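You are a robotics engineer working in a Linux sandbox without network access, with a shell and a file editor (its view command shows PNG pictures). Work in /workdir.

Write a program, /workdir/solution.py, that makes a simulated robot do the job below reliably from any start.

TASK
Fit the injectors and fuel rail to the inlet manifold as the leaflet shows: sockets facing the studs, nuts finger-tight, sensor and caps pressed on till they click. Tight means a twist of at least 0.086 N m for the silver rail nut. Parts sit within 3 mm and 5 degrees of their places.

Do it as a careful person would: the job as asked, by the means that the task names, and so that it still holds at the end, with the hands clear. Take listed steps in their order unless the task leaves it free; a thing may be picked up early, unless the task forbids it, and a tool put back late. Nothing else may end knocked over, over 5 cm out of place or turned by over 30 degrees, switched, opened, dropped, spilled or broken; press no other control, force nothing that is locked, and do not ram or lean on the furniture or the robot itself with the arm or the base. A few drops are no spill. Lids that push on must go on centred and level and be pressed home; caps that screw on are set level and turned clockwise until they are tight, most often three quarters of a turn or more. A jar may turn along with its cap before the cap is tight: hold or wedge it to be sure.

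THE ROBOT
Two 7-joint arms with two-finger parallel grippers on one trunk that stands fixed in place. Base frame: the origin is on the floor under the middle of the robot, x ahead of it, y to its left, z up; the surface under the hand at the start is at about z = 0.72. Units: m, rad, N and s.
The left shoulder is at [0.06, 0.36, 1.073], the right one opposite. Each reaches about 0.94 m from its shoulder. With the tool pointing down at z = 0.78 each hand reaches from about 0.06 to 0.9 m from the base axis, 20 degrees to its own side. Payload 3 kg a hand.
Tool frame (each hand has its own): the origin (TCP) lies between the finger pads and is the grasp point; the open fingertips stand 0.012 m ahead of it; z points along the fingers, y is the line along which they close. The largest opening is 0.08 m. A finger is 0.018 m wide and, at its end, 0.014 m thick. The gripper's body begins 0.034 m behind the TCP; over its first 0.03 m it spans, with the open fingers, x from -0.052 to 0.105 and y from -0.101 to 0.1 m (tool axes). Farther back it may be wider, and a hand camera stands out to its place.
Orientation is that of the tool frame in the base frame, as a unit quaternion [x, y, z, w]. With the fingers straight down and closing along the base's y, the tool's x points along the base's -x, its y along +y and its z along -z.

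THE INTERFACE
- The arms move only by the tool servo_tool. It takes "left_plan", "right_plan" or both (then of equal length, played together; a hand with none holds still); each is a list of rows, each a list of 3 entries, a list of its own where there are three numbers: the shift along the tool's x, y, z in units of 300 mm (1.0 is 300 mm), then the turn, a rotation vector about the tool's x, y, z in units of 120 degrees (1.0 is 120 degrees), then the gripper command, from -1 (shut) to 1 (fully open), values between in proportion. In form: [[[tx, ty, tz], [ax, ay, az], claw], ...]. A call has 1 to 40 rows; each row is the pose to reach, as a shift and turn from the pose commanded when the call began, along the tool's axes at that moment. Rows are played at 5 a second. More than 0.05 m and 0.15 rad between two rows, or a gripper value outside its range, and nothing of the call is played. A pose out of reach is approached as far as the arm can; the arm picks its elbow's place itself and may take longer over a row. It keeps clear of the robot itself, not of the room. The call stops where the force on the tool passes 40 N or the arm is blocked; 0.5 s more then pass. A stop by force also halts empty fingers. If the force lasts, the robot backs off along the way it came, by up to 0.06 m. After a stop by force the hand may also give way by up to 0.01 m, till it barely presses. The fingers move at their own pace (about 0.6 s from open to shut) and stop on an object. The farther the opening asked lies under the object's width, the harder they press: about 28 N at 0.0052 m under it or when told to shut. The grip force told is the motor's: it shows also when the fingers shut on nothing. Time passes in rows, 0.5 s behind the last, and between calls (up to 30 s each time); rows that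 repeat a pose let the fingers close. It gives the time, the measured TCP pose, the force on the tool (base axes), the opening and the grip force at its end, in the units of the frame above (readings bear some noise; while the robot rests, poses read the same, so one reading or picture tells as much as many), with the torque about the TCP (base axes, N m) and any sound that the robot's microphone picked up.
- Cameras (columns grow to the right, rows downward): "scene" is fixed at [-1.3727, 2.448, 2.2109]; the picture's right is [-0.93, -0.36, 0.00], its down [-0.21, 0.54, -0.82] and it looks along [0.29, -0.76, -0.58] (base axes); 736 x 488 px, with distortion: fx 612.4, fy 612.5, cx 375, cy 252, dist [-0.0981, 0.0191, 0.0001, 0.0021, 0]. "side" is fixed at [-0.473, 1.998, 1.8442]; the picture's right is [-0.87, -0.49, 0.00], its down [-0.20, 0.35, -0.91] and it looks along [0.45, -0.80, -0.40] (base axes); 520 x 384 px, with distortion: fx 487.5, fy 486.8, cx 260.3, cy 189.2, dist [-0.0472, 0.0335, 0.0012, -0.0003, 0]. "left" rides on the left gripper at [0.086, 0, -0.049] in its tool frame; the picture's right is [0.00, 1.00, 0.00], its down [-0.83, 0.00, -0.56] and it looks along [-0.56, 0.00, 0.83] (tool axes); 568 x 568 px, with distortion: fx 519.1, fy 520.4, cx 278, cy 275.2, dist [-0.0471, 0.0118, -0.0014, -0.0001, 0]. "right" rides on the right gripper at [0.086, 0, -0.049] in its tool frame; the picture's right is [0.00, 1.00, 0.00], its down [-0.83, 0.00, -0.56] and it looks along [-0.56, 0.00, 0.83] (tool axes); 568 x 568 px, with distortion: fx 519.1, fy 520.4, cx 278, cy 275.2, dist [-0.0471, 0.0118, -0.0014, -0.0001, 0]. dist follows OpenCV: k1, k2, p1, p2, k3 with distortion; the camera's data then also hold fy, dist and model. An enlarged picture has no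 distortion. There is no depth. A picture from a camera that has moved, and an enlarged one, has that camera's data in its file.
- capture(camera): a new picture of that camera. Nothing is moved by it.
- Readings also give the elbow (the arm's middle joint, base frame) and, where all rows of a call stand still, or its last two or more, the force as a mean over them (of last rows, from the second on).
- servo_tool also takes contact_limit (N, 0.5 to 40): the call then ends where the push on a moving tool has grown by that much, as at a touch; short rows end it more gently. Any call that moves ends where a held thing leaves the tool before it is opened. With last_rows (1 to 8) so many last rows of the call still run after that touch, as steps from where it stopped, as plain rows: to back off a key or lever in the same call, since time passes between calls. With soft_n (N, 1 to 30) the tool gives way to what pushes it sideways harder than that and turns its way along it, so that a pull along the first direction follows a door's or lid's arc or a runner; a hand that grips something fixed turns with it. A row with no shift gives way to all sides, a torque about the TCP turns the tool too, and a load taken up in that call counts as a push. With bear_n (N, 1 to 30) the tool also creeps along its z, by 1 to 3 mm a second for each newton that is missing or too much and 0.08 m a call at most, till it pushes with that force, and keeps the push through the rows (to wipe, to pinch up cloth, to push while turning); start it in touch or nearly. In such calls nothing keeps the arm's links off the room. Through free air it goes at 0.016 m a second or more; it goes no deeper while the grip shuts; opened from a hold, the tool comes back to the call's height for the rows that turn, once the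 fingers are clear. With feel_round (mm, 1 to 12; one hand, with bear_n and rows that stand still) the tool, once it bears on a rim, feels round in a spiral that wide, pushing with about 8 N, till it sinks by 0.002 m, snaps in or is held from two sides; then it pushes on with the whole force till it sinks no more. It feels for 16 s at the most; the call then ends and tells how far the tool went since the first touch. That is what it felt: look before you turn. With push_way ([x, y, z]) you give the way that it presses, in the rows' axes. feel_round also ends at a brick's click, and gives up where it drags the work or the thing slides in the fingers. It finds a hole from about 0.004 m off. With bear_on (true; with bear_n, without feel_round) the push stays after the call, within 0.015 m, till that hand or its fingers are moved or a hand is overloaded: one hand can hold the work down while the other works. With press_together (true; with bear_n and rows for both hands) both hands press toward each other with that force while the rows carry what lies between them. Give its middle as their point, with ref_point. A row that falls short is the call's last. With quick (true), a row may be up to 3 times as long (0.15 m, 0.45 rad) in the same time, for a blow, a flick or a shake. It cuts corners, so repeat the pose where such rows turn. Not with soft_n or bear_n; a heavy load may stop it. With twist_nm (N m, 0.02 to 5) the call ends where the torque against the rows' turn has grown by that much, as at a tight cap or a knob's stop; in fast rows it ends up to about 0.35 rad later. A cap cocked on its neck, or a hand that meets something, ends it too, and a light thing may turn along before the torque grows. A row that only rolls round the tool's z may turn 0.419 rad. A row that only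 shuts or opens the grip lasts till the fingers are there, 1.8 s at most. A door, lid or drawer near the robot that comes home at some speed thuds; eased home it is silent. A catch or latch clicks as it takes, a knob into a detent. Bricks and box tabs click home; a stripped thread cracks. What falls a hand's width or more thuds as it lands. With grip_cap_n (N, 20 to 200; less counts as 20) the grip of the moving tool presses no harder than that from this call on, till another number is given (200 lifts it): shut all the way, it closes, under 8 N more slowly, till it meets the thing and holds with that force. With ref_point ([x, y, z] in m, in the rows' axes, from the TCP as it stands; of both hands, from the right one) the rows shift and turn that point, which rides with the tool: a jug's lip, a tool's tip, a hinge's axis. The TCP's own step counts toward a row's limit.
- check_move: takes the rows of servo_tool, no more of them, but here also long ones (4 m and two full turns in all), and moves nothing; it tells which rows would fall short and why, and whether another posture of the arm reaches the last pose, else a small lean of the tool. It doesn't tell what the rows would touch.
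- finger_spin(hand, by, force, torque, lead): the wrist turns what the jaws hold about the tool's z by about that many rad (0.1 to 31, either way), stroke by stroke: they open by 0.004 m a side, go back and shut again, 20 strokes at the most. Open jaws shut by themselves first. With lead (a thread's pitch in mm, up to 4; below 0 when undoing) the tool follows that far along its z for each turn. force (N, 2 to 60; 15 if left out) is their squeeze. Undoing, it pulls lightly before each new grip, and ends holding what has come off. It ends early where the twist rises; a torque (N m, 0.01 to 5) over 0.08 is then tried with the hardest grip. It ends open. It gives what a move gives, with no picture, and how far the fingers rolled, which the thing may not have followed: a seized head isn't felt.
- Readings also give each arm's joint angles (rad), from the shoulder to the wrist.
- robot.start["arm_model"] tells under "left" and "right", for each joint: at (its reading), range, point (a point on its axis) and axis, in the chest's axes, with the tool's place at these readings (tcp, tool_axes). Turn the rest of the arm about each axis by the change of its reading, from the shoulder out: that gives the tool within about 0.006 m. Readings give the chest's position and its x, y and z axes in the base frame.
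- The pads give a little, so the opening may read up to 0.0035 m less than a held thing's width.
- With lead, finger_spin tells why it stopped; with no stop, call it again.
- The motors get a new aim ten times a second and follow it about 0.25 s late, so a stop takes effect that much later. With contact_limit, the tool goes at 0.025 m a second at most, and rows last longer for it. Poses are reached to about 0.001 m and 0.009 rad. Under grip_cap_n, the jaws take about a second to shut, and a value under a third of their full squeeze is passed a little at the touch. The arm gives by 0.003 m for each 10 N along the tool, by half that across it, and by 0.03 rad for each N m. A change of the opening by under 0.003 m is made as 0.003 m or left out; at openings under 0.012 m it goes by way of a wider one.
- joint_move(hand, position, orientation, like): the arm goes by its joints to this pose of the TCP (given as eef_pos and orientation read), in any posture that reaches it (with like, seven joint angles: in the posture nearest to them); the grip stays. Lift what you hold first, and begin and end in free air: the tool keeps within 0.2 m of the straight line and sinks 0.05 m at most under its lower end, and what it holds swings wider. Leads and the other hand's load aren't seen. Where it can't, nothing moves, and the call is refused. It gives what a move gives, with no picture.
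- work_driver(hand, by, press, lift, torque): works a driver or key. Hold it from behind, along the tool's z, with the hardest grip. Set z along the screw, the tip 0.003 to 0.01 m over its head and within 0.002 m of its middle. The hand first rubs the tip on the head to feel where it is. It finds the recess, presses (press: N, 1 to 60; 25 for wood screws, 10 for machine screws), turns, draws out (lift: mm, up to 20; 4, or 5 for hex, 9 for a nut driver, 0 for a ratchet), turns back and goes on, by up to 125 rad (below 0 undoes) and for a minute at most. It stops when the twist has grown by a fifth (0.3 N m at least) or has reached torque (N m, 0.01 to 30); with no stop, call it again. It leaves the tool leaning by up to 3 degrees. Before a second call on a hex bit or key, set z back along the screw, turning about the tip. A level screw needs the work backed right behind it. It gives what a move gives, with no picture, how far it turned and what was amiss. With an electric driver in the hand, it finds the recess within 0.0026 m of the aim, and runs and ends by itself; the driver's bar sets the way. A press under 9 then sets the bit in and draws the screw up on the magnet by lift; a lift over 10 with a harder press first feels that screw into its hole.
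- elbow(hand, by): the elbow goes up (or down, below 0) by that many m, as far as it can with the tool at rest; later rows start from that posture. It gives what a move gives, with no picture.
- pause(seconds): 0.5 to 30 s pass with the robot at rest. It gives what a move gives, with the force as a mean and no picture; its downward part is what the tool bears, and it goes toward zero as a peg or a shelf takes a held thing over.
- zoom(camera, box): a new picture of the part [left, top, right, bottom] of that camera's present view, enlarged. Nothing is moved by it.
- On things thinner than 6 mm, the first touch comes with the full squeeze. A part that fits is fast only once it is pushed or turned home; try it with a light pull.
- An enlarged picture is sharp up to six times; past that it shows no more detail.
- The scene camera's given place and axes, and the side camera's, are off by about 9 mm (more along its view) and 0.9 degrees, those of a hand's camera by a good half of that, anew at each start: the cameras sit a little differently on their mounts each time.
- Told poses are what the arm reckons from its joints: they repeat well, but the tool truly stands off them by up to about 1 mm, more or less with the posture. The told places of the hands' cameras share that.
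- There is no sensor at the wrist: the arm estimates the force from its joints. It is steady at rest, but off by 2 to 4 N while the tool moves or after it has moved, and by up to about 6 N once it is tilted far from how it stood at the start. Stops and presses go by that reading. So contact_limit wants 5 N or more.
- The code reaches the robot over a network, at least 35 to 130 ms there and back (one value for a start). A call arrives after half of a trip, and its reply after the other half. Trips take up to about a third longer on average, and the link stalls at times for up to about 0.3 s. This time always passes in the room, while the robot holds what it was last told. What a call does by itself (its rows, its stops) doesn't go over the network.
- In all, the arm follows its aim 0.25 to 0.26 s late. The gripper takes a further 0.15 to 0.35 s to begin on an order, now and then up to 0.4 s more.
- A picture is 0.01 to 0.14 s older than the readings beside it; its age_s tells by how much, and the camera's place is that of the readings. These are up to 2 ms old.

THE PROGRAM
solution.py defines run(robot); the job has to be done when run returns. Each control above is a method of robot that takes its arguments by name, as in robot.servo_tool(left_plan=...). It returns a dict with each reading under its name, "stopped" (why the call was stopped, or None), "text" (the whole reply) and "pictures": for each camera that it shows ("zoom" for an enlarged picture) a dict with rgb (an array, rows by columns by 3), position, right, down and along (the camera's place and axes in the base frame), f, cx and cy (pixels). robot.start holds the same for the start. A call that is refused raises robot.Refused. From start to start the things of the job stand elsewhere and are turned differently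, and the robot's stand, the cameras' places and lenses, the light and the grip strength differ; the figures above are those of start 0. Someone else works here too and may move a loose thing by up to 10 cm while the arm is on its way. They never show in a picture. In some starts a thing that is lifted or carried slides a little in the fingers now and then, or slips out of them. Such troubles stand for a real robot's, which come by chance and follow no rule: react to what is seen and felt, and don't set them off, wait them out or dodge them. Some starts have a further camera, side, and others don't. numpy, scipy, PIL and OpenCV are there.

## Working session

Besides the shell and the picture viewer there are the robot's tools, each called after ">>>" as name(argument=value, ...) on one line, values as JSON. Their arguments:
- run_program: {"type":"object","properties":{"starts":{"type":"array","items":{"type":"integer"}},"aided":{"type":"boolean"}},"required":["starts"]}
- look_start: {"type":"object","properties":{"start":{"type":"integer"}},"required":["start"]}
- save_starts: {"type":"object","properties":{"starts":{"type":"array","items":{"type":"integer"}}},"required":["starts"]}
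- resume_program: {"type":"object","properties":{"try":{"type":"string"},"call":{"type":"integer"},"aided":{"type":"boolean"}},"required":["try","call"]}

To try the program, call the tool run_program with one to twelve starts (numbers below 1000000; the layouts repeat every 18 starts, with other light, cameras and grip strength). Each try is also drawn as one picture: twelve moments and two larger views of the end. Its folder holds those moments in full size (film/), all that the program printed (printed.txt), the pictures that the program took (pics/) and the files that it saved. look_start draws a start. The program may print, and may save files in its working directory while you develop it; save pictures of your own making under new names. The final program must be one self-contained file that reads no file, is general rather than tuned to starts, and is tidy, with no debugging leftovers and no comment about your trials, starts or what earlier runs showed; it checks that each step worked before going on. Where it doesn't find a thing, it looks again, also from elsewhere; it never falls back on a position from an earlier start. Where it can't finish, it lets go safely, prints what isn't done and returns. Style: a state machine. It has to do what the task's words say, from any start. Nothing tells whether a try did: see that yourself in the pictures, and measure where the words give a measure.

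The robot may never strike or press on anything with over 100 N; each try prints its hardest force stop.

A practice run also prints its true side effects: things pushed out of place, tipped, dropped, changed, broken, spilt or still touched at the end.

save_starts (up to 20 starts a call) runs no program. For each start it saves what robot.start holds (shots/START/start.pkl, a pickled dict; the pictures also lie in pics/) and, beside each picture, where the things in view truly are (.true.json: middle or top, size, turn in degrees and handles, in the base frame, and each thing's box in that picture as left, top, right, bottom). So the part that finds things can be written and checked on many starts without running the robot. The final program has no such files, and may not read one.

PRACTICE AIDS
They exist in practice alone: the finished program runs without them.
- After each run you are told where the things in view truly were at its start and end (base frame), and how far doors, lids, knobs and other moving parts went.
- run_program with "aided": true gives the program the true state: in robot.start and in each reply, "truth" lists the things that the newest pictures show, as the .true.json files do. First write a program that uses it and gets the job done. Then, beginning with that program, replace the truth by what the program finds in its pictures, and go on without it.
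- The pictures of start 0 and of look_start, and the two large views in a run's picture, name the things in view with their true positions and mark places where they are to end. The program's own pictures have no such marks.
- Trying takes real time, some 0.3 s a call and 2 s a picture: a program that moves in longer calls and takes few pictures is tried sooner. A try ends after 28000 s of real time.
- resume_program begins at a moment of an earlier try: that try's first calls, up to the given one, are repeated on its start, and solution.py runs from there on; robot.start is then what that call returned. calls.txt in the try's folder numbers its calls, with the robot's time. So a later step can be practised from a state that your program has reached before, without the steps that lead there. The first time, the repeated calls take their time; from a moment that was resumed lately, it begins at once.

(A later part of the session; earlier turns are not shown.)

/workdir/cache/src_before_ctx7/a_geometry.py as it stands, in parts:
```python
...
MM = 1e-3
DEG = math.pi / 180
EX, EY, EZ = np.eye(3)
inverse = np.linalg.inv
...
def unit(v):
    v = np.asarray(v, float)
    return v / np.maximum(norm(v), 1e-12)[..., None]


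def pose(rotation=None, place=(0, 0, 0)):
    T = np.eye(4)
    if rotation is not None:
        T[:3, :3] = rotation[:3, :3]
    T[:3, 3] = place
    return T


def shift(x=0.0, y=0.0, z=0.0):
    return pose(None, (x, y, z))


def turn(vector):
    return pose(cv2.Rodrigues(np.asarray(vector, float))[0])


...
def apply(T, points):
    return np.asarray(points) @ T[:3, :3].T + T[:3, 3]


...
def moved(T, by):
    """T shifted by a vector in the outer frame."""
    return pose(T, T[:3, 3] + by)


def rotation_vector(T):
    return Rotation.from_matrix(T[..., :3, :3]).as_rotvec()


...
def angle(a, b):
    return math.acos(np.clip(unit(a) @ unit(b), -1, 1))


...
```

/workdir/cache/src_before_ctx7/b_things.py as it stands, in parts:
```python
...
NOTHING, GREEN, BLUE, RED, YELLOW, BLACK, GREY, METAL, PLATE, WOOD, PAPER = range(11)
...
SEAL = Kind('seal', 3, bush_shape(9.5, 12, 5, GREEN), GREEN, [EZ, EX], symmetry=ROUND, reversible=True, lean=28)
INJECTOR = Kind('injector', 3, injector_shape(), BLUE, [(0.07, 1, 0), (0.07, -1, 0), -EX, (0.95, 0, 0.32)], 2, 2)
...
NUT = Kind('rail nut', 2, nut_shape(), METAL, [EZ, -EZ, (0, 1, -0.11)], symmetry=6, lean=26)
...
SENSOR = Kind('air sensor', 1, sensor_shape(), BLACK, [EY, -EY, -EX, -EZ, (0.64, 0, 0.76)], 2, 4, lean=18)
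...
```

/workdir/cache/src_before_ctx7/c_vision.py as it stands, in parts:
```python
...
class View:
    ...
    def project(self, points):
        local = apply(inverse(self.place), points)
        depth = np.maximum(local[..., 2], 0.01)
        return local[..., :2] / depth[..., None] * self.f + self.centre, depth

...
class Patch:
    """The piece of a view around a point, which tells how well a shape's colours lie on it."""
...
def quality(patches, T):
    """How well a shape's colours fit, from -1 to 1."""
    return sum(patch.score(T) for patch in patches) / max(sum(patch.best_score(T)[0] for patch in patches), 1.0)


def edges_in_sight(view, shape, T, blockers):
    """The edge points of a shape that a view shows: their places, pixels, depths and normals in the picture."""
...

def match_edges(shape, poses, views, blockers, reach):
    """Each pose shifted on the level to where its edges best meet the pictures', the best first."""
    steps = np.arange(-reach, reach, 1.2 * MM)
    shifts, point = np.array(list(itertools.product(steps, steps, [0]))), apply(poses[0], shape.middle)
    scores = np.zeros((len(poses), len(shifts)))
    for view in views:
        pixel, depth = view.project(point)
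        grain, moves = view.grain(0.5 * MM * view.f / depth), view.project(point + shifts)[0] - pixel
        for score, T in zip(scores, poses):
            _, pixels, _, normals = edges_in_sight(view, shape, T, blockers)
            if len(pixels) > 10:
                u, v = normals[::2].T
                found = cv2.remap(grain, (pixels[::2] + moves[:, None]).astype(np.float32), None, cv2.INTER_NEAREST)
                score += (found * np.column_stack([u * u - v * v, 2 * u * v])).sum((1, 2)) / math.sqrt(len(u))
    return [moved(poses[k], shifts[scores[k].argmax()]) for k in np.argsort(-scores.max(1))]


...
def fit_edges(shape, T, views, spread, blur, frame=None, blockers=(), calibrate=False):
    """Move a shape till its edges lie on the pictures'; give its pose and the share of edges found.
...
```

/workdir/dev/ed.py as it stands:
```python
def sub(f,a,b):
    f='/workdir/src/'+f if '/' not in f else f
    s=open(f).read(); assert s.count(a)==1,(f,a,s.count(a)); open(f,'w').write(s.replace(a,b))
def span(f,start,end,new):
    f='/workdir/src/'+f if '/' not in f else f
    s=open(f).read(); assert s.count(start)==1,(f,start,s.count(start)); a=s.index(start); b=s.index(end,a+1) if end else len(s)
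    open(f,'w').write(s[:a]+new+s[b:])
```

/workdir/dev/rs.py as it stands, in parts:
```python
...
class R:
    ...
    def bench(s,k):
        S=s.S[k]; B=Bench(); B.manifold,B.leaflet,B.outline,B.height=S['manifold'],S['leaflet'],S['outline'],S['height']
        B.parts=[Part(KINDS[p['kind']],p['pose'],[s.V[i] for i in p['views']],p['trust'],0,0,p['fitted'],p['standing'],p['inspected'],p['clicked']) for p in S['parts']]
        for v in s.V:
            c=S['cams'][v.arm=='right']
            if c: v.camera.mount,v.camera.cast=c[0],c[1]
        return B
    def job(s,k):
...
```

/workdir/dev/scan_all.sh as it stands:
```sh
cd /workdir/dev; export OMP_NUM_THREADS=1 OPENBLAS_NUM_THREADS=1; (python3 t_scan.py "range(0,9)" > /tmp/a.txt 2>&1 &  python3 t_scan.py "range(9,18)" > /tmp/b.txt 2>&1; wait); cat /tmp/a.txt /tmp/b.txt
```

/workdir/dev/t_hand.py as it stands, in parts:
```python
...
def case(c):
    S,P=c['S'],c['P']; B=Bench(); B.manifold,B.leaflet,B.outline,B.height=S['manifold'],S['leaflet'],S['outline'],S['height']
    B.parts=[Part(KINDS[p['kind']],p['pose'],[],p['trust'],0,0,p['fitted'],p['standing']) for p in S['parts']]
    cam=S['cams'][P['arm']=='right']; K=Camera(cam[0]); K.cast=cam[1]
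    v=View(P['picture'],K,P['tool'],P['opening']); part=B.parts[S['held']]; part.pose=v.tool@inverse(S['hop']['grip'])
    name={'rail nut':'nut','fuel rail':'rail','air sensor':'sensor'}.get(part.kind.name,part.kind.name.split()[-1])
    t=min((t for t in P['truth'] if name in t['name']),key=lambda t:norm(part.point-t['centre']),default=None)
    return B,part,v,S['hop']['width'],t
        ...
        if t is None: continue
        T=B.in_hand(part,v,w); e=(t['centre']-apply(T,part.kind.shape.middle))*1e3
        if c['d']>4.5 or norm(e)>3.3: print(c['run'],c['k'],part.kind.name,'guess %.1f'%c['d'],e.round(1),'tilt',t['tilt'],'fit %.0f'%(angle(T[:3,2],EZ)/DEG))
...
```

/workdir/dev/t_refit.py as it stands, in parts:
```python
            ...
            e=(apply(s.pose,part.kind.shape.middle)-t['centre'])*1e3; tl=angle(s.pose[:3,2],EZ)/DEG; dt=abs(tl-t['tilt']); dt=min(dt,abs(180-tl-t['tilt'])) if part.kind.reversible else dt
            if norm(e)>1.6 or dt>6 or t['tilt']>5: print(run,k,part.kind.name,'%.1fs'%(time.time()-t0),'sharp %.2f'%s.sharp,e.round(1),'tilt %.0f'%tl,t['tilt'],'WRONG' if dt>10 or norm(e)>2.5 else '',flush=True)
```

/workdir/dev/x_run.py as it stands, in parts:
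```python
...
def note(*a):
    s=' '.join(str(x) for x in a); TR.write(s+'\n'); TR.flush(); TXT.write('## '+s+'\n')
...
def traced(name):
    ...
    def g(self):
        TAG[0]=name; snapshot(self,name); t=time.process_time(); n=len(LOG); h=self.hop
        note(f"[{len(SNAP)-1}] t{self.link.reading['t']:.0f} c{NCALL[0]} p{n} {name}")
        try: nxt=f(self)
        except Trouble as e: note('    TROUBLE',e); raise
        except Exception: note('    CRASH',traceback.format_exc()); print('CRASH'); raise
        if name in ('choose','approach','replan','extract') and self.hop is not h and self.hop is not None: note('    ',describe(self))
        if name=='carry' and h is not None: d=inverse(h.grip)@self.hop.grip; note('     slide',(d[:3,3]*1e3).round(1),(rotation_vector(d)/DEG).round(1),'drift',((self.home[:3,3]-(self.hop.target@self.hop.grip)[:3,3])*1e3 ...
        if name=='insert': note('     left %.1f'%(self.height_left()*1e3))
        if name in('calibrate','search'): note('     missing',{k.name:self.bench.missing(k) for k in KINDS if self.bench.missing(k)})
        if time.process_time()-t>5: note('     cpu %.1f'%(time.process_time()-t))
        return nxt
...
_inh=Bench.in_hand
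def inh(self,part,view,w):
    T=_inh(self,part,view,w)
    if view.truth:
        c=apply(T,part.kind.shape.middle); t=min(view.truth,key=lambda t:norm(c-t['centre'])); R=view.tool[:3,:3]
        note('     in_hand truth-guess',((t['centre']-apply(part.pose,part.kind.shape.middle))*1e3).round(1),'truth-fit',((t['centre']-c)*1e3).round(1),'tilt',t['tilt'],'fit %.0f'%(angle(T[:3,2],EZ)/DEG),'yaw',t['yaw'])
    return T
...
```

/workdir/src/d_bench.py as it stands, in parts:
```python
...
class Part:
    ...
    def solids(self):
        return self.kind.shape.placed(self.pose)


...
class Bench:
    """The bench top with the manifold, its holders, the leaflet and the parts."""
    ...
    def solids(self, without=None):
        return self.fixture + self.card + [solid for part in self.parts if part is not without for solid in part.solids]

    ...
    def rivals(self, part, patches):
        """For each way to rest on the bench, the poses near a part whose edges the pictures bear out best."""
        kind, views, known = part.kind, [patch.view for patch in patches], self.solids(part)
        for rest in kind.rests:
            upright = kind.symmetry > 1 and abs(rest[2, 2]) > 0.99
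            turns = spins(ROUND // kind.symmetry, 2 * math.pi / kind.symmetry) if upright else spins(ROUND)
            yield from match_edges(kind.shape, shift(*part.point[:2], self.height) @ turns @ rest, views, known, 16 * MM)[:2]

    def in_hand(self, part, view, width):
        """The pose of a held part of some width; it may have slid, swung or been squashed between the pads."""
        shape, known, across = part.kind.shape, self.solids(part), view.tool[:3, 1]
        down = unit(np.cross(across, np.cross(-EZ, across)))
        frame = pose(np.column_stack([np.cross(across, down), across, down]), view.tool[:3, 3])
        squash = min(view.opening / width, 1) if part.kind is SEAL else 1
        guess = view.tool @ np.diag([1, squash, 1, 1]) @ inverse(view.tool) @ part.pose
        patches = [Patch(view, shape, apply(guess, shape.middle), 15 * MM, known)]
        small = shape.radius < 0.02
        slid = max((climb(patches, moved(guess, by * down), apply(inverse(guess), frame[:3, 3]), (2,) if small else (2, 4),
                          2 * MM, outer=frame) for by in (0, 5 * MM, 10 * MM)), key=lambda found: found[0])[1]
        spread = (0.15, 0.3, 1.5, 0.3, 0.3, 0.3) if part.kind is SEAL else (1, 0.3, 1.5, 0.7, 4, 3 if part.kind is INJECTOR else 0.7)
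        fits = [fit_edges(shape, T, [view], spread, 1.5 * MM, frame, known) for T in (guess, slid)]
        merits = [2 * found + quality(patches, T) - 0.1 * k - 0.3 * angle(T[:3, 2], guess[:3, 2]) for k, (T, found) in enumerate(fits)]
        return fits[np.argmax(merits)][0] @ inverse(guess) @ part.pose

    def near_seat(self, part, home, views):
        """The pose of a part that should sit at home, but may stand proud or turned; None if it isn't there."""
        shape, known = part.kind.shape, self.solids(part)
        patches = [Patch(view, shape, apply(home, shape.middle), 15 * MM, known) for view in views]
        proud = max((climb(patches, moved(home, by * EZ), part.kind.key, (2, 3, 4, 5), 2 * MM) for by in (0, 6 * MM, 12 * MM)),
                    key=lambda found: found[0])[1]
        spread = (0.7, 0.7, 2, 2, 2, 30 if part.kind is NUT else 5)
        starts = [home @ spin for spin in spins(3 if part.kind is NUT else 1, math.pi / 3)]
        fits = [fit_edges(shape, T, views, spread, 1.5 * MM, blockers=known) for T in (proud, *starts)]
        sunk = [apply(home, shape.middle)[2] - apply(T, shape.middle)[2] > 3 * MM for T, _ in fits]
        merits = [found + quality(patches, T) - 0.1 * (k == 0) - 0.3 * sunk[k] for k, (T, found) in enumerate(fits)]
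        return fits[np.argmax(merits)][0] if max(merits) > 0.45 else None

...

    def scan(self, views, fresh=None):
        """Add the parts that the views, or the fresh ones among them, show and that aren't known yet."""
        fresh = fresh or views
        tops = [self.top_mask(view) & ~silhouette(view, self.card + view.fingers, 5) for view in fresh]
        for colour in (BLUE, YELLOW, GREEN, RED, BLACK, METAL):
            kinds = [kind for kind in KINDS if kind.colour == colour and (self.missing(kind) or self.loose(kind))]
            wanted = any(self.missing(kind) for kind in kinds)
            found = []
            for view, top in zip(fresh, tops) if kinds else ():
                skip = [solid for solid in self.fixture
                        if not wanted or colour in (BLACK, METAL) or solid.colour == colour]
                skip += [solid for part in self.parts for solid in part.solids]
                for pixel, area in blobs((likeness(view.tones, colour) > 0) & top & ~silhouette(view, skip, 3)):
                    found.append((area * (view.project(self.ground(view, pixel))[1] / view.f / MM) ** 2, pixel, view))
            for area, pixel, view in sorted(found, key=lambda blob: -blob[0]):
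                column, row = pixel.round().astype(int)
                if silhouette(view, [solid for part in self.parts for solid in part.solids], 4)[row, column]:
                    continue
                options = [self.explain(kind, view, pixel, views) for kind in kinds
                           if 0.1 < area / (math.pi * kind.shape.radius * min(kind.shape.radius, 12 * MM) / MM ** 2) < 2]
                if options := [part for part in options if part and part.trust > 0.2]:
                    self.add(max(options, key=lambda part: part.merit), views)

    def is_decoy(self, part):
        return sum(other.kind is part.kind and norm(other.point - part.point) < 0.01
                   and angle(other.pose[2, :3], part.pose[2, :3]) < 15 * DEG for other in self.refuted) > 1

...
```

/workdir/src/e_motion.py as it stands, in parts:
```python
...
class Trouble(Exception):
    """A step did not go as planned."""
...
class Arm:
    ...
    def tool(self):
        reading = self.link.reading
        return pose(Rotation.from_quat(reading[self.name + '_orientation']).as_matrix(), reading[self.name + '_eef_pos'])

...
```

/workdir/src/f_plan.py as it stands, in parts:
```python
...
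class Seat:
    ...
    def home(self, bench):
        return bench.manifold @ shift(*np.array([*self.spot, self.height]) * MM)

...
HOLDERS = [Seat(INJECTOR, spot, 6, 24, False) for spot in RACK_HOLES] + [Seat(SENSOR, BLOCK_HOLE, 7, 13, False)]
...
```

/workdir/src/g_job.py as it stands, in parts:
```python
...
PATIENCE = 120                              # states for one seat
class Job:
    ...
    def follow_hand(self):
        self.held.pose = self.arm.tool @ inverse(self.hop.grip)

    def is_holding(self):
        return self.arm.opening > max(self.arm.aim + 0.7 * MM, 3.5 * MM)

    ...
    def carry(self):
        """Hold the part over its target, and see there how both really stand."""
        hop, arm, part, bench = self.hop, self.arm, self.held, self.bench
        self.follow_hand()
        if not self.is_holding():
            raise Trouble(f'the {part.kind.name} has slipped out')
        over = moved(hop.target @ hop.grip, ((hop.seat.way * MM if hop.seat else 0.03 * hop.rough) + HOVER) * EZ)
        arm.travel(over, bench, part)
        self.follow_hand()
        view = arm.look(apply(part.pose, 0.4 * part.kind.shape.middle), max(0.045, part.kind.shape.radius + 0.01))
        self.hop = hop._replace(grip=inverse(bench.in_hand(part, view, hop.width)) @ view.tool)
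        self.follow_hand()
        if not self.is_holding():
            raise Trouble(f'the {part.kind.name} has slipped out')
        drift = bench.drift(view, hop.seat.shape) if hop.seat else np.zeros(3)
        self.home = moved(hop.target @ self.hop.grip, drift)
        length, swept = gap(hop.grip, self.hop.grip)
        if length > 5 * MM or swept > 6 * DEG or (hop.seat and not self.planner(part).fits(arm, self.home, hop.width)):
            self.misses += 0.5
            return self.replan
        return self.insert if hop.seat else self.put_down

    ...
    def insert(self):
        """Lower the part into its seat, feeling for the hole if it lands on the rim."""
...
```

View /tmp/m.png

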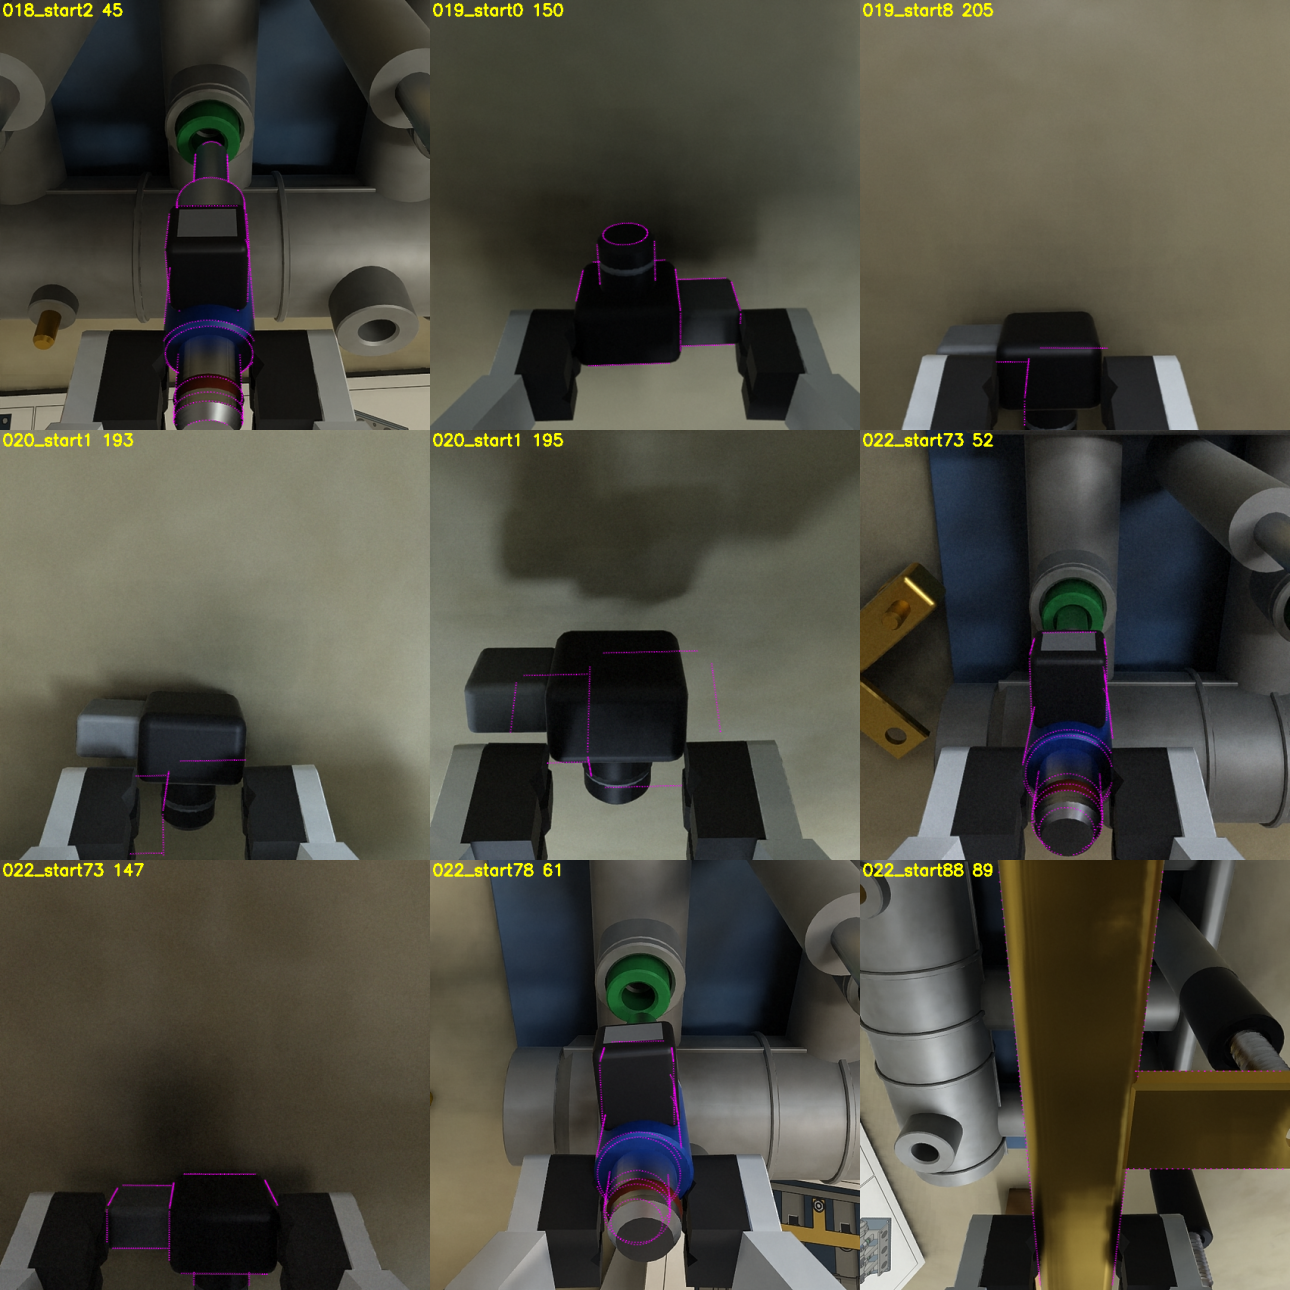

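```bash
cd /workdir && cp -r src cache/src_before_ctx8 && cat > /tmp/t1.py <<'EOF'
from t_hand import *
def match2(shape, poses, views, blockers, shifts):
    point=apply(poses[0], shape.middle)
    scores = np.zeros((len(poses), len(shifts)))
    for view in views:
        pixel, depth = view.project(point)
        grain, moves = view.grain(0.5 * MM * view.f / depth), view.project(point + shifts)[0] - pixel
        for score, T in zip(scores, poses):
            _, pixels, _, normals = edges_in_sight(view, shape, T, blockers)
            if len(pixels) > 10:
                u, v = normals[::2].T
                found = cv2.remap(grain, (pixels[::2] + moves[:, None]).astype(np.float32), None, cv2.INTER_NEAREST)
                score += (found * np.column_stack([u * u - v * v, 2 * u * v])).sum((1, 2)) / math.sqrt(len(u))
    return [moved(poses[k], shifts[scores[k].argmax()]) for k in np.argsort(-scores.max(1))]
for c in C:
    if c['d']<4.5 or c['run']=='020_start13': continue
    B,part,view,width,t=case(c); t0=time.time()
    shape, known, across = part.kind.shape, B.solids(part), view.tool[:3, 1]
    down = unit(np.cross(across, np.cross(-EZ, across)))
    frame = pose(np.column_stack([np.cross(across, down), across, down]), view.tool[:3, 3])
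    guess=part.pose
    patches = [Patch(view, shape, apply(guess, shape.middle), 15 * MM, known)]
    poses=[frame@shift(z=by*MM)@turn(a*DEG*EY)@inverse(frame)@guess for by in range(0,25,3) for a in range(-20,21,4)]
    st=match2(shape,poses,[view],known,np.outer(np.arange(-4,4.1,0.5)*MM,frame[:3,0]))
    print(c['run'],c['k'],part.kind.name,'truth',(apply(inverse(frame),np.array(t['centre']))-apply(inverse(frame)@guess,shape.middle))*1e3,t['tilt'],'open %.1f'%(view.opening*1e3),'%.1fs'%(time.time()-t0))
    for T in [guess]+st[:4]:
        F,found=fit_edges(shape,T,[view],(1.5,0.3,2,0.7,4,3 if part.kind is INJECTOR else .7),1.5*MM,frame,known)
        d=inverse(frame)@F@inverse(guess)@frame
        print('   ',((t['centre']-apply(F,shape.middle))*1e3).round(1),'tilt %.0f'%(angle(F[:3,2],EZ)/DEG),'found %.2f q %.2f'%(found,quality(patches,F)),(d[:3,3]*1e3).round(1),(rotation_vector(d)/DEG).round(1))
EOF
./py /tmp/t1.py
```

```text
018_start2 45 injector truth [ 2.32 -0.14 10.54] 2 open 15.4 0.7s
    [ -1.4  -0.3 -10.4] tilt 1 found 0.39 q -0.24 [ 0.6 -0.   0.2] [-0.4  0.7 -0.4]
    [-0.7 -0.3 -0.8] tilt 2 found 0.60 q 0.13 [2.5 0.  9.5] [-0.4 -2.2 -0.7]
    [-0.6 -0.3 -0.9] tilt 2 found 0.60 q 0.13 [2.7 0.  9.4] [-0.4 -2.3 -0.7]
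    [-0.7 -0.3 -0.8] tilt 2 found 0.60 q 0.13 [2.6 0.  9.5] [-0.4 -2.2 -0.7]
    [-4.4 -0.1 -2.2] tilt 12 found 0.50 q 0.13 [3.5 0.  7.5] [ -0.1 -12.5  -0.5]
019_start0 150 air sensor truth [ 0.63 -1.3   6.53] 88 open 37.1 0.3s
    [ 1.1 -1.9 -8.8] tilt 88 found 0.20 q 0.29 [-0.9 -0.3 -2.7] [-0.  -2.4  0.2]
    [ 0.9 -1.   1.2] tilt 88 found 0.61 q 0.77 [ 0.1 -0.1  7.3] [ 1.1 -2.8 -0.9]
    [ 0.9 -0.9  1.2] tilt 88 found 0.61 q 0.77 [ 0.1 -0.1  7.2] [ 1.1 -2.8 -0.9]
    [ 0.9 -1.   1.2] tilt 88 found 0.60 q 0.77 [ 0.1 -0.1  7.3] [ 1.1 -2.6 -0.8]
    [ 0.9 -1.   1.2] tilt 87 found 0.61 q 0.77 [ 0.1 -0.1  7.2] [ 1.  -2.9 -0.9]
019_start8 205 air sensor truth [ 2.47 -6.21 14.12] 90 open 22.6 0.3s
    [ -6.6  -1.9 -14.9] tilt 91 found 0.26 q 0.48 [-0.6 -0.1 -0.7] [-0.  -1.2 -0. ]
    [ -8.1  -0.4 -14. ] tilt 87 found 0.26 q 0.50 [-3.4 -0.1 -0.2] [ 0.1  3.5 -0.3]
    [ -7.1  -1.4 -13.6] tilt 89 found 0.26 q 0.48 [-1.7 -0.1  0.4] [ 0.   1.4 -0.1]
    [ -8.   -0.7 -10.9] tilt 92 found 0.24 q 0.50 [-2.3  0.   3.5] [-0.  -2.3 -0.1]
    [ -7.7  -1.1 -11.2] tilt 97 found 0.23 q 0.50 [-1.3  0.1  3.7] [-0.  -6.5 -0. ]
020_start1 193 air sensor truth [12.38 -6.55 12.73] 90 open 22.7 0.3s
    [ -4.7 -13.9 -13.3] tilt 93 found 0.17 q -0.00 [-0.4 -0.1 -0.3] [-0.1 -2.4  0.3]
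    [  0.5  -8.5 -11.3] tilt 70 found 0.18 q 0.11 [ 3.7 -0.2 -0.1] [-0.1 19.8  0.3]
    [  0.6  -8.5 -11.7] tilt 73 found 0.17 q 0.12 [ 4.2 -0.2 -0.4] [-0.1 16.9  0.2]
    [-0.5 -9.3 -8.2] tilt 71 found 0.18 q 0.13 [ 2.7 -0.4  3. ] [-0.2 18.7 -0. ]
    [-0.3 -9.2 -8.9] tilt 74 found 0.18 q 0.13 [ 3.3 -0.3  2.5] [-0.2 16.2 -0.1]
020_start1 195 air sensor truth [11.57 -6.54 -0.52] 118 open 22.7 0.3s
    [11.4 -2.7  2.8] tilt 87 found 0.16 q 0.37 [ 0.4 -0.2  1.5] [0.3 2.9 0.2]
    [5.8 3.2 4.8] tilt 71 found 0.28 q 0.29 [ 1.8 -0.1 -0.4] [ 0.1 18.8  0.2]
    [13.9 -4.6  9.4] tilt 90 found 0.26 q 0.31 [-1.5 -0.   8.9] [-0.3  0.   0.3]
    [8.8 0.2 7.6] tilt 72 found 0.27 q 0.31 [-2.3 -0.1  2.4] [-0.  18.6  0.3]
    [ 9.6 -0.1  6.1] tilt 83 found 0.23 q 0.28 [1.9 0.1 3.5] [-0.1  7.2 -0. ]
022_start73 52 injector truth [ 0.89  0.15 17.86] 0 open 15.5 0.6s
    [  0.   -0.  -16.1] tilt 1 found 0.35 q -0.32 [0.6 0.1 1.9] [-0.6  1.  -1. ]
    [-0.4 -0.1  0.7] tilt 1 found 0.56 q 0.18 [ 0.7  0.3 18.5] [-0.  -0.5 -0.3]
    [-2.6 -0.3 -1.3] tilt 10 found 0.40 q 0.20 [ 1.5  0.4 15.6] [-0.5 -9.8 -0.6]
    [-0.3 -0.1  0.7] tilt 1 found 0.55 q 0.18 [ 0.7  0.3 18.5] [-0.  -0.5 -0.3]
    [-0.7 -0.1  1.2] tilt 0 found 0.56 q 0.15 [ 0.2  0.3 19.1] [-0.1 -0.2 -0.2]
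022_start73 147 air sensor truth [-0.78  0.55 10.  ] 90 open 37.0 0.3s
    [ -0.3   0.6 -10. ] tilt 91 found 0.22 q 0.51 [-0.1  0.3  0. ] [-0.2 -0.6  0.3]
    [-0.7 -2.4  6.7] tilt 86 found 0.52 q 0.73 [-3.7 -0.1 16.3] [-0.1  3.7  0.3]
    [-0.5 -0.9  3.1] tilt 90 found 0.63 q 0.72 [-1.6  0.1 13.2] [ 0.1 -0.5  0.2]
    [-0.5 -1.   3.4] tilt 90 found 0.61 q 0.72 [-1.8  0.1 13.4] [ 0.1 -0.1  0.2]
    [-0.5 -0.9  3.2] tilt 90 found 0.62 q 0.72 [-1.6  0.1 13.3] [ 0.1 -0.4  0.2]
022_start78 61 injector truth [ 6.23 -0.32  9.23] 13 open 15.4 0.6s
    [ -3.   -0.7 -11.7] tilt 9 found 0.28 q -0.48 [ 0.4  0.2 -1.3] [-0.1  8.8  1.6]
    [-1.3 -0.5  6.8] tilt 4 found 0.34 q 0.35 [ 6.2  0.6 15.7] [ 0.4 -3.7 -2.6]
    [-1.8 -0.6  8.1] tilt 2 found 0.32 q 0.33 [ 5.1  0.6 17.1] [ 0.3 -1.8 -2.1]
    [-7.7 -0.4  4.5] tilt 16 found 0.31 q 0.42 [ 4.   0.4 12.9] [  0.6 -15.9  -0.5]
    [-7.7 -0.3  3.5] tilt 17 found 0.32 q 0.41 [ 4.7  0.4 11.9] [  1.1 -17.6  -0.4]
022_start78 63 injector truth [ 6.84 -1.65 -9.69] 3 open 15.4 0.6s
    [-6.7 -1.2  9.8] tilt 1 found 0.31 q 0.44 [ 0.5 -0.4 -0.1] [-0.5 -0.5  0.9]
    [-3.6 -1.  10.9] tilt 6 found 0.28 q 0.40 [-0.2 -0.1  2.3] [0.2 5.8 0.2]
    [-6.8 -1.2 10. ] tilt 1 found 0.31 q 0.44 [ 0.5 -0.4  0.1] [-0.5 -0.8  0.9]
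    [-2.3 -1.   9.6] tilt 4 found 0.28 q 0.39 [ 1.8 -0.2  0.8] [0.2 4.6 0.4]
    [-1.7 -0.9 11.1] tilt 8 found 0.28 q 0.33 [0.  0.  3.2] [0.6 8.6 0.3]
022_start88 89 fuel rail truth [0.27 0.98 6.77] 1 open 18.8 0.8s
    [-0.7 -0.2 -0.3] tilt 1 found 0.78 q 0.92 [0.  0.2 6.5] [-0.4  0.7  0.1]
    [-2.1  4.9  7.6] tilt 6 found 0.38 q 0.77 [ 4.7 -0.7 12.8] [0.8 6.1 1. ]
    [-1.4  3.5  6.9] tilt 1 found 0.28 q 0.75 [ 4.1  0.  13.5] [-0.2  1.3  1.6]
    [-0.7 -0.2 -0.2] tilt 1 found 0.79 q 0.92 [0.  0.3 6.6] [-0.5  0.8  0.1]
    [-1.8 -3.8  6.5] tilt 5 found 0.55 q 0.90 [-3.9 -0.6 12. ] [0.5 5.  0.8]
```

```bash
cd /workdir && cat > /tmp/t2.py <<'EOF'
from t_hand import *
res={}
for c in C:
    B,part,view,width,t=case(c)
    shape, known, across = part.kind.shape, B.solids(part), view.tool[:3, 1]
    down = unit(np.cross(across, np.cross(-EZ, across)))
    frame = pose(np.column_stack([np.cross(across, down), across, down]), view.tool[:3, 3])
    if (c['run'],c['k'])==('022_start78',61):
        ims=[]
        for a in (-13,13):
          for tw in (-5,0,5):
            T=frame@turn(a*DEG*EY)@inverse(frame)@part.pose@turn(tw*DEG*EZ); T=moved(T,t['centre']-apply(T,shape.middle))
            F,found=fit_edges(shape,T,[view],(1.5,0.3,2,0.7,4,3),1.5*MM,frame,known); d=inverse(frame)@F@inverse(part.pose)@frame
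            print(a,tw,((t['centre']-apply(F,shape.middle))*1e3).round(1),'found %.2f'%found,(d[:3,3]*1e3).round(1),(rotation_vector(d)/DEG).round(1))
    if c['d']>4.5: continue
    squash = min(view.opening / width, 1) if part.kind is SEAL else 1
    guess = view.tool @ np.diag([1, squash, 1, 1]) @ inverse(view.tool) @ part.pose
    spread = (0.15, 0.3, 1.5, 0.3, 0.3, 0.3) if part.kind is SEAL else (1, 0.3, 1.5, 0.7, 4, 3 if part.kind is INJECTOR else 0.7)
    F,found=fit_edges(shape,guess,[view],spread,1.5*MM,frame,known)
    patches = [Patch(view, shape, apply(guess, shape.middle), 15 * MM, known)]
    res.setdefault(part.kind.name,[]).append((found,quality(patches,F)))
for k,v in res.items(): v=np.array(v); print(k,len(v),'found',np.percentile(v[:,0],[0,10,50,100]),'q',np.percentile(v[:,1],[0,10,50,100]))
EOF
./py /tmp/t2.py
```

```text
-13 -5 [-0.4 -0.9  1.2] found 0.31 [10.5  0.3  9.6] [  1.1 -13.4  10.6]
-13 0 [-0.1 -1.1  1.1] found 0.53 [10.6  0.8  9.5] [  0.2 -13.    0.5]
-13 5 [-0.6 -0.6  1.2] found 0.64 [10.3  0.8  9.6] [  0.7 -13.6  -4.5]
13 -5 [ 1.  -0.   1.5] found 0.22 [ 3.4 -0.8 12.4] [ 0.1 11.8  3.7]
13 0 [ 1.3 -0.3  1.4] found 0.25 [ 3.8 -0.3 12.2] [-0.9 11.7  0.4]
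13 5 [ 1.2 -0.3  1.5] found 0.26 [ 3.6 -0.  12.3] [-0.3 11.7 -0.8]
seal 51 found [0.24 0.36 0.44 0.64] q [0.21 0.53 0.76 0.92]
injector 59 found [0.41 0.56 0.64 0.74] q [0.   0.12 0.3  0.66]
fuel rail 10 found [0.59 0.65 0.72 0.77] q [0.73 0.73 0.9  0.94]
red cap 8 found [0.43 0.51 0.64 0.69] q [0.61 0.62 0.73 0.83]
rail nut 21 found [0.4  0.5  0.66 0.74] q [-0.23 -0.12 -0.    0.39]
air sensor 18 found [0.47 0.56 0.73 0.82] q [0.67 0.8  0.92 0.95]
spacer 14 found [0.6  0.6  0.71 0.92] q [0.52 0.69 0.91 0.95]
yellow cap 12 found [0.45 0.48 0.59 0.7 ] q [0.51 0.58 0.85 0.96]
```

```bash
cd /workdir && cat dev/ed.py && cat > /tmp/e.py <<'EOF'
import sys; sys.path.insert(0,'/workdir/dev')
from ed import *
span('c_vision','def match_edges(','    scores = np.zeros((len(poses), len(shifts)))','''def match_edges(shape, poses, shifts, views, blockers):
    """Each pose with the one of some small shifts at which its edges best meet the pictures', the best first."""
    point = apply(poses[0], shape.middle)
''')
EOF
echo
```

```text
def sub(f,a,b):
    f='/workdir/src/'+f if '/' not in f else f
    s=open(f).read(); assert s.count(a)==1,(f,a,s.count(a)); open(f,'w').write(s.replace(a,b))
def span(f,start,end,new):
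    f='/workdir/src/'+f if '/' not in f else f
    s=open(f).read(); assert s.count(start)==1,(f,start,s.count(start)); a=s.index(start); b=s.index(end,a+1) if end else len(s)
    open(f,'w').write(s[:a]+new+s[b:])
```

```bash
cd /workdir && cat > /tmp/e.py <<'EOF'
import sys; sys.path.insert(0,'/workdir/dev')
from ed import *
span('c_vision.py','def match_edges(','    scores = np.zeros((len(poses), len(shifts)))','''def match_edges(shape, poses, shifts, views, blockers):
    """Each pose moved by the one of some small shifts with which its edges best meet the pictures', the best first."""
    point = apply(poses[0], shape.middle)
''')
sub('d_bench.py','''            yield from match_edges(kind.shape, shift(*part.point[:2], self.height) @ turns @ rest, views, known, 16 * MM)[:2]''',
'''            yield from match_edges(kind.shape, shift(*part.point[:2], self.height) @ turns @ rest, shifts, views, known)[:2]''')
sub('d_bench.py','''        for rest in kind.rests:
            upright = kind.symmetry > 1 and abs(rest[2, 2]) > 0.99
            turns =''','''        steps = np.arange(-16, 16, 1.2) * MM
        shifts = np.array(list(itertools.product(steps, steps, [0])))
        for rest in kind.rests:
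            upright = kind.symmetry > 1 and abs(rest[2, 2]) > 0.99
            turns =''')
span('d_bench.py','    def in_hand(','    def near_seat(','''    def in_hand(self, part, view, width):
        """The pose of a held part, which may have slid, swung or been squashed between the pads, and whether it is sure."""
        kind, shape, known, across = part.kind, part.kind.shape, self.solids(part), view.tool[:3, 1]
        down = unit(np.cross(across, np.cross(-EZ, across)))
        frame = pose(np.column_stack([np.cross(across, down), across, down]), view.tool[:3, 3])
        squash = min(view.opening / width, 1) if kind is SEAL else 1
        guess = view.tool @ np.diag([1, squash, 1, 1]) @ inverse(view.tool) @ part.pose
        spread = (0.15, 0.3, 1.5, 0.3, 0.3, 0.3) if kind is SEAL else (1, 0.3, 1.5, 0.7, 4, 3 if kind is INJECTOR else 0.7)
        fits = [fit_edges(shape, guess, [view], spread, 1.5 * MM, frame, known)]
        if fits[0][1] < 0.6:
            swings, strays = (range(-20, 21, 4), np.arange(-12, 12.1, 0.5)) if shape.radius > 0.02 else ([0], [0])
            poses = [frame @ shift(z=slid * MM) @ turn(swung * DEG * EY) @ inverse(frame) @ guess
                     for slid in range(0, 22, 3) for swung in swings]
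            starts = match_edges(shape, poses, np.outer(strays, frame[:3, 0]) * MM, [view], known)[:2 + len(swings) // 2]
            fits += [fit_edges(shape, T, [view], spread, 1.5 * MM, frame, known) for T in starts]
        patches = [Patch(view, shape, apply(guess, shape.middle), 20 * MM, known)]
        merits = [4 * found + quality(patches, T) - 0.3 * (k > 0) for k, (T, found) in enumerate(fits)]
        T, found = fits[np.argmax(merits)]
        return T @ inverse(guess) @ part.pose, found > (0.2 if kind is SEAL else 0.33)

''')
EOF
python3 /tmp/e.py; sed -i 's/T=B.in_hand(part,v,w); e=/T,sure=B.in_hand(part,v,w); e=/; s/if c\[.d.\]>4.5 or norm(e)>3.3: print(/if c["d"]>4.5 or norm(e)>3.3 or not sure: print(sure,/' dev/t_hand.py; ./py dev/t_hand.py
```

```text
True 018_start2 45 injector guess 10.7 [-0.6 -0.3 -0.9] tilt 2 fit 2
True 019_start0 150 air sensor guess 6.7 [ 0.9 -0.9  1.2] tilt 88 fit 87
False 019_start8 205 air sensor guess 15.6 [ -6.5  -2.  -15. ] tilt 90 fit 92
False 020_start1 193 air sensor guess 18.9 [ -4.4 -13.8 -13.3] tilt 90 fit 90
False 020_start1 195 air sensor guess 13.3 [5.9 3.1 4.8] tilt 118 fit 72
False 020_start13 51 injector guess 100.2 [ 79.4 149.4 -75.2] tilt 90 fit 2
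True 022_start73 52 injector guess 17.9 [-0.8 -0.2  1.3] tilt 0 fit 0
True 022_start73 147 air sensor guess 10.0 [-0.5 -0.8  2.8] tilt 90 fit 91
True 022_start78 61 injector guess 11.2 [-0.2 -1.1  1.3] tilt 13 fit 13
False 022_start78 63 injector guess 12.0 [-6.7 -1.2  9.7] tilt 3 fit 1
True 022_start88 89 fuel rail guess 7.0 [-0.7 -0.2 -0.4] tilt 1 fit 1
seal 51 [-0.26  0.06 -0.07  4.22] [ 0.62  0.64  0.67 24.71]
injector 59 [-0.17  0.08 -0.13  0.41] [0.51 0.74 0.59 0.24]
fuel rail 10 [-0.25 -0.64 -0.37  0.42] [0.52 0.39 0.59 0.18]
red cap 8 [-0.44  0.13  0.44  1.12] [0.51 0.89 0.76 0.52]
rail nut 21 [-0.23 -0.21 -0.41  0.64] [0.73 0.38 0.64 0.78]
air sensor 18 [ 0.13 -0.11  0.99  1.17] [0.97 0.81 0.97 0.9 ]
spacer 14 [-0.31 -0.11  0.22  1.06] [0.65 0.58 0.39 1.08]
yellow cap 12 [-0.47 -0.29  0.21 58.84] [ 0.83  0.46  0.89 81.41]
50.29581570625305
```

```bash
cd /workdir && cat > /tmp/e.py <<'EOF'
import sys; sys.path.insert(0,'/workdir/dev')
from ed import *
sub('g_job.py','''        self.hop = hop._replace(grip=inverse(bench.in_hand(part, view, hop.width)) @ view.tool)
        self.follow_hand()
        if not self.is_holding():
            raise Trouble(f'the {part.kind.name} has slipped out')
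''','''        seen, sure = bench.in_hand(part, view, hop.width)
        self.hop = hop._replace(grip=inverse(seen) @ view.tool) if sure else hop
        self.follow_hand()
        if not self.is_holding():
            raise Trouble(f'the {part.kind.name} has slipped out')
        if hop.seat and not sure and self.seat.effort < PATIENCE // 2:
            return self.set_aside
''')
sub('/workdir/dev/x_run.py','''    T=_inh(self,part,view,w)
''','''    T,sure=_inh(self,part,view,w)
    if not sure: note('     UNSURE')
''')
sub('/workdir/dev/x_run.py','''    return T
Bench.in_hand''','''    return T,sure
Bench.in_hand''')
EOF
python3 /tmp/e.py; cat > /tmp/t1.py <<'EOF'
from rs import *
import inspect,textwrap
src=open('/workdir/src/d_bench.py').read(); a=src.index('    def scan('); b=src.index('    def is_decoy')
code=textwrap.dedent(src[a:b]).replace("if not wanted or colour in (BLACK, METAL) or solid.colour == colour","if not wanted or solid.colour == colour or (colour == METAL and solid.colour == GREY)")
exec(code); Bench.scan=scan
r=R('022_start73')
_e=Bench.explain
def e(self,kind,view,pixel,views):
    p=_e(self,kind,view,pixel,views); print('   explain',kind.name,pixel.round(),None if p is None else ((apply(inverse(self.manifold),p.point)*1e3).round(),round(p.trust,2),round(p.sharp,2))); return p
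Bench.explain=e
for k in range(122,144):
    B=r.job(190).bench; t=time.time()
    if len(sys.argv)>1:
        B.parts.append(Part(SENSOR,HOLDERS[3].home(B)@turn(-2.1*EZ))); B.parts.remove([p for p in B.parts if p.kind is NUT][0])
    B.scan(r.V[max(122,k-2):k+1],[r.V[k]]); print('--',k,'%.1fs'%(time.time()-t),[(p.kind.name,(apply(inverse(B.manifold),p.point)*1e3).round(),round(angle(p.pose[:3,2],EZ)/DEG)) for p in B.parts if not p.fitted])
EOF
./py /tmp/t1.py 2>&1 | sed 's/np.float64//g; s/array//g'
```

```text
   explain air sensor [275. 261.] (([ 41., 416.,  13.]), (0.95), (0.77))
-- 122 0.8s [('air sensor', ([ 41., 416.,  13.]), 10)]
   explain air sensor [275. 282.] (([ 36., 406.,  23.]), (0.88), (0.59))
-- 123 1.3s [('air sensor', ([ 36., 406.,  23.]), 17)]
   explain air sensor [277. 303.] (([ 35., 406.,  28.]), (0.88), (0.73))
-- 124 1.8s [('air sensor', ([ 35., 406.,  28.]), 1)]
   explain air sensor [273. 301.] (([ 35., 406.,  28.]), (0.77), (0.75))
   explain air sensor [471. 510.] (([247., 256.,  11.]), (0.03), (0.23))
   explain air sensor [ 52. 558.] (([-57.,  91.,  23.]), (0.3), (0.52))
-- 125 2.3s [('air sensor', ([ 35., 406.,  28.]), 2)]
   explain air sensor [544. 409.] (([ 34., 406.,  28.]), (0.74), (0.81))
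   explain air sensor [164. 462.] (([64., 64., 80.]), (0.2), (0.38))
   explain air sensor [162. 477.] (([67., 61., 74.]), (0.15), (0.34))
   explain air sensor [  5. 333.] (([-37., -60.,  29.]), (0.03), (0.56))
   explain air sensor [204. 331.] (([-54.,  85.,  18.]), (0.08), (0.55))
   explain air sensor [228. 450.] None
   explain air sensor [ 66. 466.] (([ 55., -19.,  53.]), (-0.05), (0.42))
-- 126 3.4s [('air sensor', ([ 34., 406.,  28.]), 2)]
   explain air sensor [23. 20.] (([-44., -37.,  48.]), (0.19), (0.34))
   explain air sensor [146. 182.] (([62., 66., 82.]), (0.03), (0.28))
   explain air sensor [221. 177.] (([82., 59., 55.]), (0.54), (0.61))
   explain air sensor [ 81. 201.] None
   explain air sensor [196. 198.] (([72., 61., 59.]), (0.21), (0.44))
   explain air sensor [130. 197.] (([54., 65., 94.]), (-0.02), (0.25))
   explain air sensor [ 45. 196.] (([53., -9., 56.]), (0.05), (0.26))
   explain air sensor [564. 124.] (([ 35., 406.,  28.]), (0.7), (0.84))
   explain air sensor [116. 200.] (([84., 57., 48.]), (0.0), 0.0)
-- 127 5.2s [('air sensor', ([ 35., 406.,  28.]), 4)]
   explain air sensor [175. 122.] (([ 34., 406.,  28.]), (0.66), (0.81))
   explain air sensor [ 26. 424.] (([346., 227.,  11.]), (-0.02), (0.16))
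-- 128 1.4s [('air sensor', ([ 34., 406.,  28.]), 18)]
   explain air sensor [191. 407.] (([ 34., 406.,  28.]), (0.69), (0.83))
-- 129 1.2s [('air sensor', ([ 34., 406.,  28.]), 3)]
   explain air sensor [316. 360.] (([-11., -84.,  56.]), (0.13), (0.3))
   explain air sensor [288. 442.] (([  51., -108.,   55.]), (0.04), (0.33))
   explain air sensor [451. 342.] (([-52.,  32.,  88.]), (0.26), (0.37))
   explain air sensor [362. 339.] (([-52., -43.,  93.]), (0.13), (0.42))
   explain air sensor [469. 392.] (([15., 66., 46.]), (0.28), (0.47))
   explain air sensor [392. 340.] (([-41., -20.,  46.]), (0.17), (0.43))
   explain air sensor [475. 335.] (([-42.,  57.,  42.]), (0.19), (0.59))
   explain air sensor [322. 313.] (([-61., -87.,  48.]), (0.01), (0.42))
   explain air sensor [490. 312.] (([-45.,  43.,  52.]), (0.3), (0.4))
   explain air sensor [415. 365.] (([-17.,   1.,  37.]), (-0.01), (0.38))
   explain air sensor [407. 312.] (([-53., -10.,  24.]), (-0.09), (0.37))
   explain air sensor [291. 315.] (([-56., -98.,  52.]), (-0.03), (0.3))
-- 130 3.6s [('air sensor', ([-45.,  43.,  52.]), 116)]
   explain air sensor [412. 134.] (([ 21., -10.,  32.]), (0.29), (0.44))
   explain air sensor [476.  40.] (([-44.,  42.,  51.]), (0.18), (0.38))
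   explain air sensor [497. 128.] (([ 9., 67., 40.]), (0.23), (0.55))
   explain air sensor [484. 193.] (([75., 55., 72.]), (0.07), (0.36))
   explain air sensor [504. 193.] (([76., 55., 70.]), (0.02), (0.4))
   explain air sensor [325. 203.] None
-- 131 3.0s [('air sensor', ([ 21., -10.,  32.]), 61)]
   explain air sensor [559. 402.] (([ 334., -143.,   11.]), (0.03), (0.37))
-- 132 0.2s []
-- 133 0.0s []
   explain air sensor [356. 360.] (([23., 65., 51.]), (0.04), (0.22))
   explain air sensor [292. 430.] (([45., 61., 74.]), (0.03), (0.26))
   explain air sensor [288. 129.] (([-25., -33., 118.]), (0.14), (0.71))
   explain air sensor [ 51. 227.] (([ 55., -83.,  58.]), (-0.03), (0.26))
-- 134 1.3s []
   explain air sensor [126. 317.] (([73., 49., 72.]), (0.0), (0.21))
   explain air sensor [472. 179.] (([-51., -99.,  38.]), (0.34), (0.7))
   explain air sensor [225. 112.] (([ 51., -89.,  62.]), (0.02), (0.22))
   explain air sensor [111. 350.] (([76., 54., 67.]), (-0.01), (0.24))
   explain air sensor [179. 181.] None
   explain air sensor [322. 424.] (([-59.,  92.,  20.]), (0.0), 0.0)
   explain air sensor [143. 228.] None
   explain air sensor [412. 307.] (([-26., -45., 120.]), (0.06), (0.61))
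   explain air sensor [124. 276.] (([79., 60., 56.]), (0.01), (0.19))
-- 135 3.8s [('air sensor', ([-51., -99.,  38.]), 25)]
   explain air sensor [147. 200.] (([-35.,  62.,  78.]), (0.33), (0.45))
   explain air sensor [200. 385.] (([-29., -28.,  84.]), (0.17), (0.45))
   explain air sensor [395. 178.] (([74., 55., 72.]), (-0.03), (0.26))
   explain air sensor [403. 213.] (([74., 54., 70.]), (-0.04), (0.28))
-- 136 2.1s [('air sensor', ([-35.,  62.,  78.]), 63)]
   explain air sensor [292.  99.] (([102.,  -3.,  -4.]), (0.02), (0.64))
   explain air sensor [148. 166.] (([75., 53., 73.]), (-0.04), (0.3))
   explain air sensor [183. 157.] (([82., 49., 72.]), (-0.01), (0.23))
   explain air sensor [220. 329.] (([-10.,  61.,  50.]), (0.16), (0.36))
-- 137 2.8s []
   explain air sensor [366. 446.] (([ 47., 409.,  10.]), (0.81), (0.67))
-- 138 0.4s [('air sensor', ([ 47., 409.,  10.]), 101)]
   explain air sensor [313. 225.] (([61., 52., 91.]), (-0.08), (0.24))
   explain air sensor [329. 234.] (([37., 60., 56.]), (0.02), (0.28))
   explain air sensor [284. 234.] (([76., 50., 71.]), (-0.07), (0.39))
   explain air sensor [247. 236.] (([102.,   5.,   2.]), (0.06), (0.85))
-- 139 1.9s []
   explain air sensor [ 44. 347.] (([ 34., 406.,  29.]), (0.71), (0.83))
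-- 140 0.9s [('air sensor', ([ 34., 406.,  29.]), 7)]
   explain air sensor [530. 398.] (([-44., -41.,  57.]), (0.08), (0.3))
   explain air sensor [465. 361.] (([-54., -91.,  24.]), (-0.09), (0.38))
   explain air sensor [556. 359.] (([-41., -19.,  28.]), (0.11), (0.3))
-- 141 1.6s []
   explain air sensor [311. 239.] (([64., 47., 80.]), (0.0), (0.27))
   explain air sensor [325. 247.] (([68., 61., 80.]), (-0.0), (0.43))
-- 142 0.6s []
-- 143 0.0s []
```

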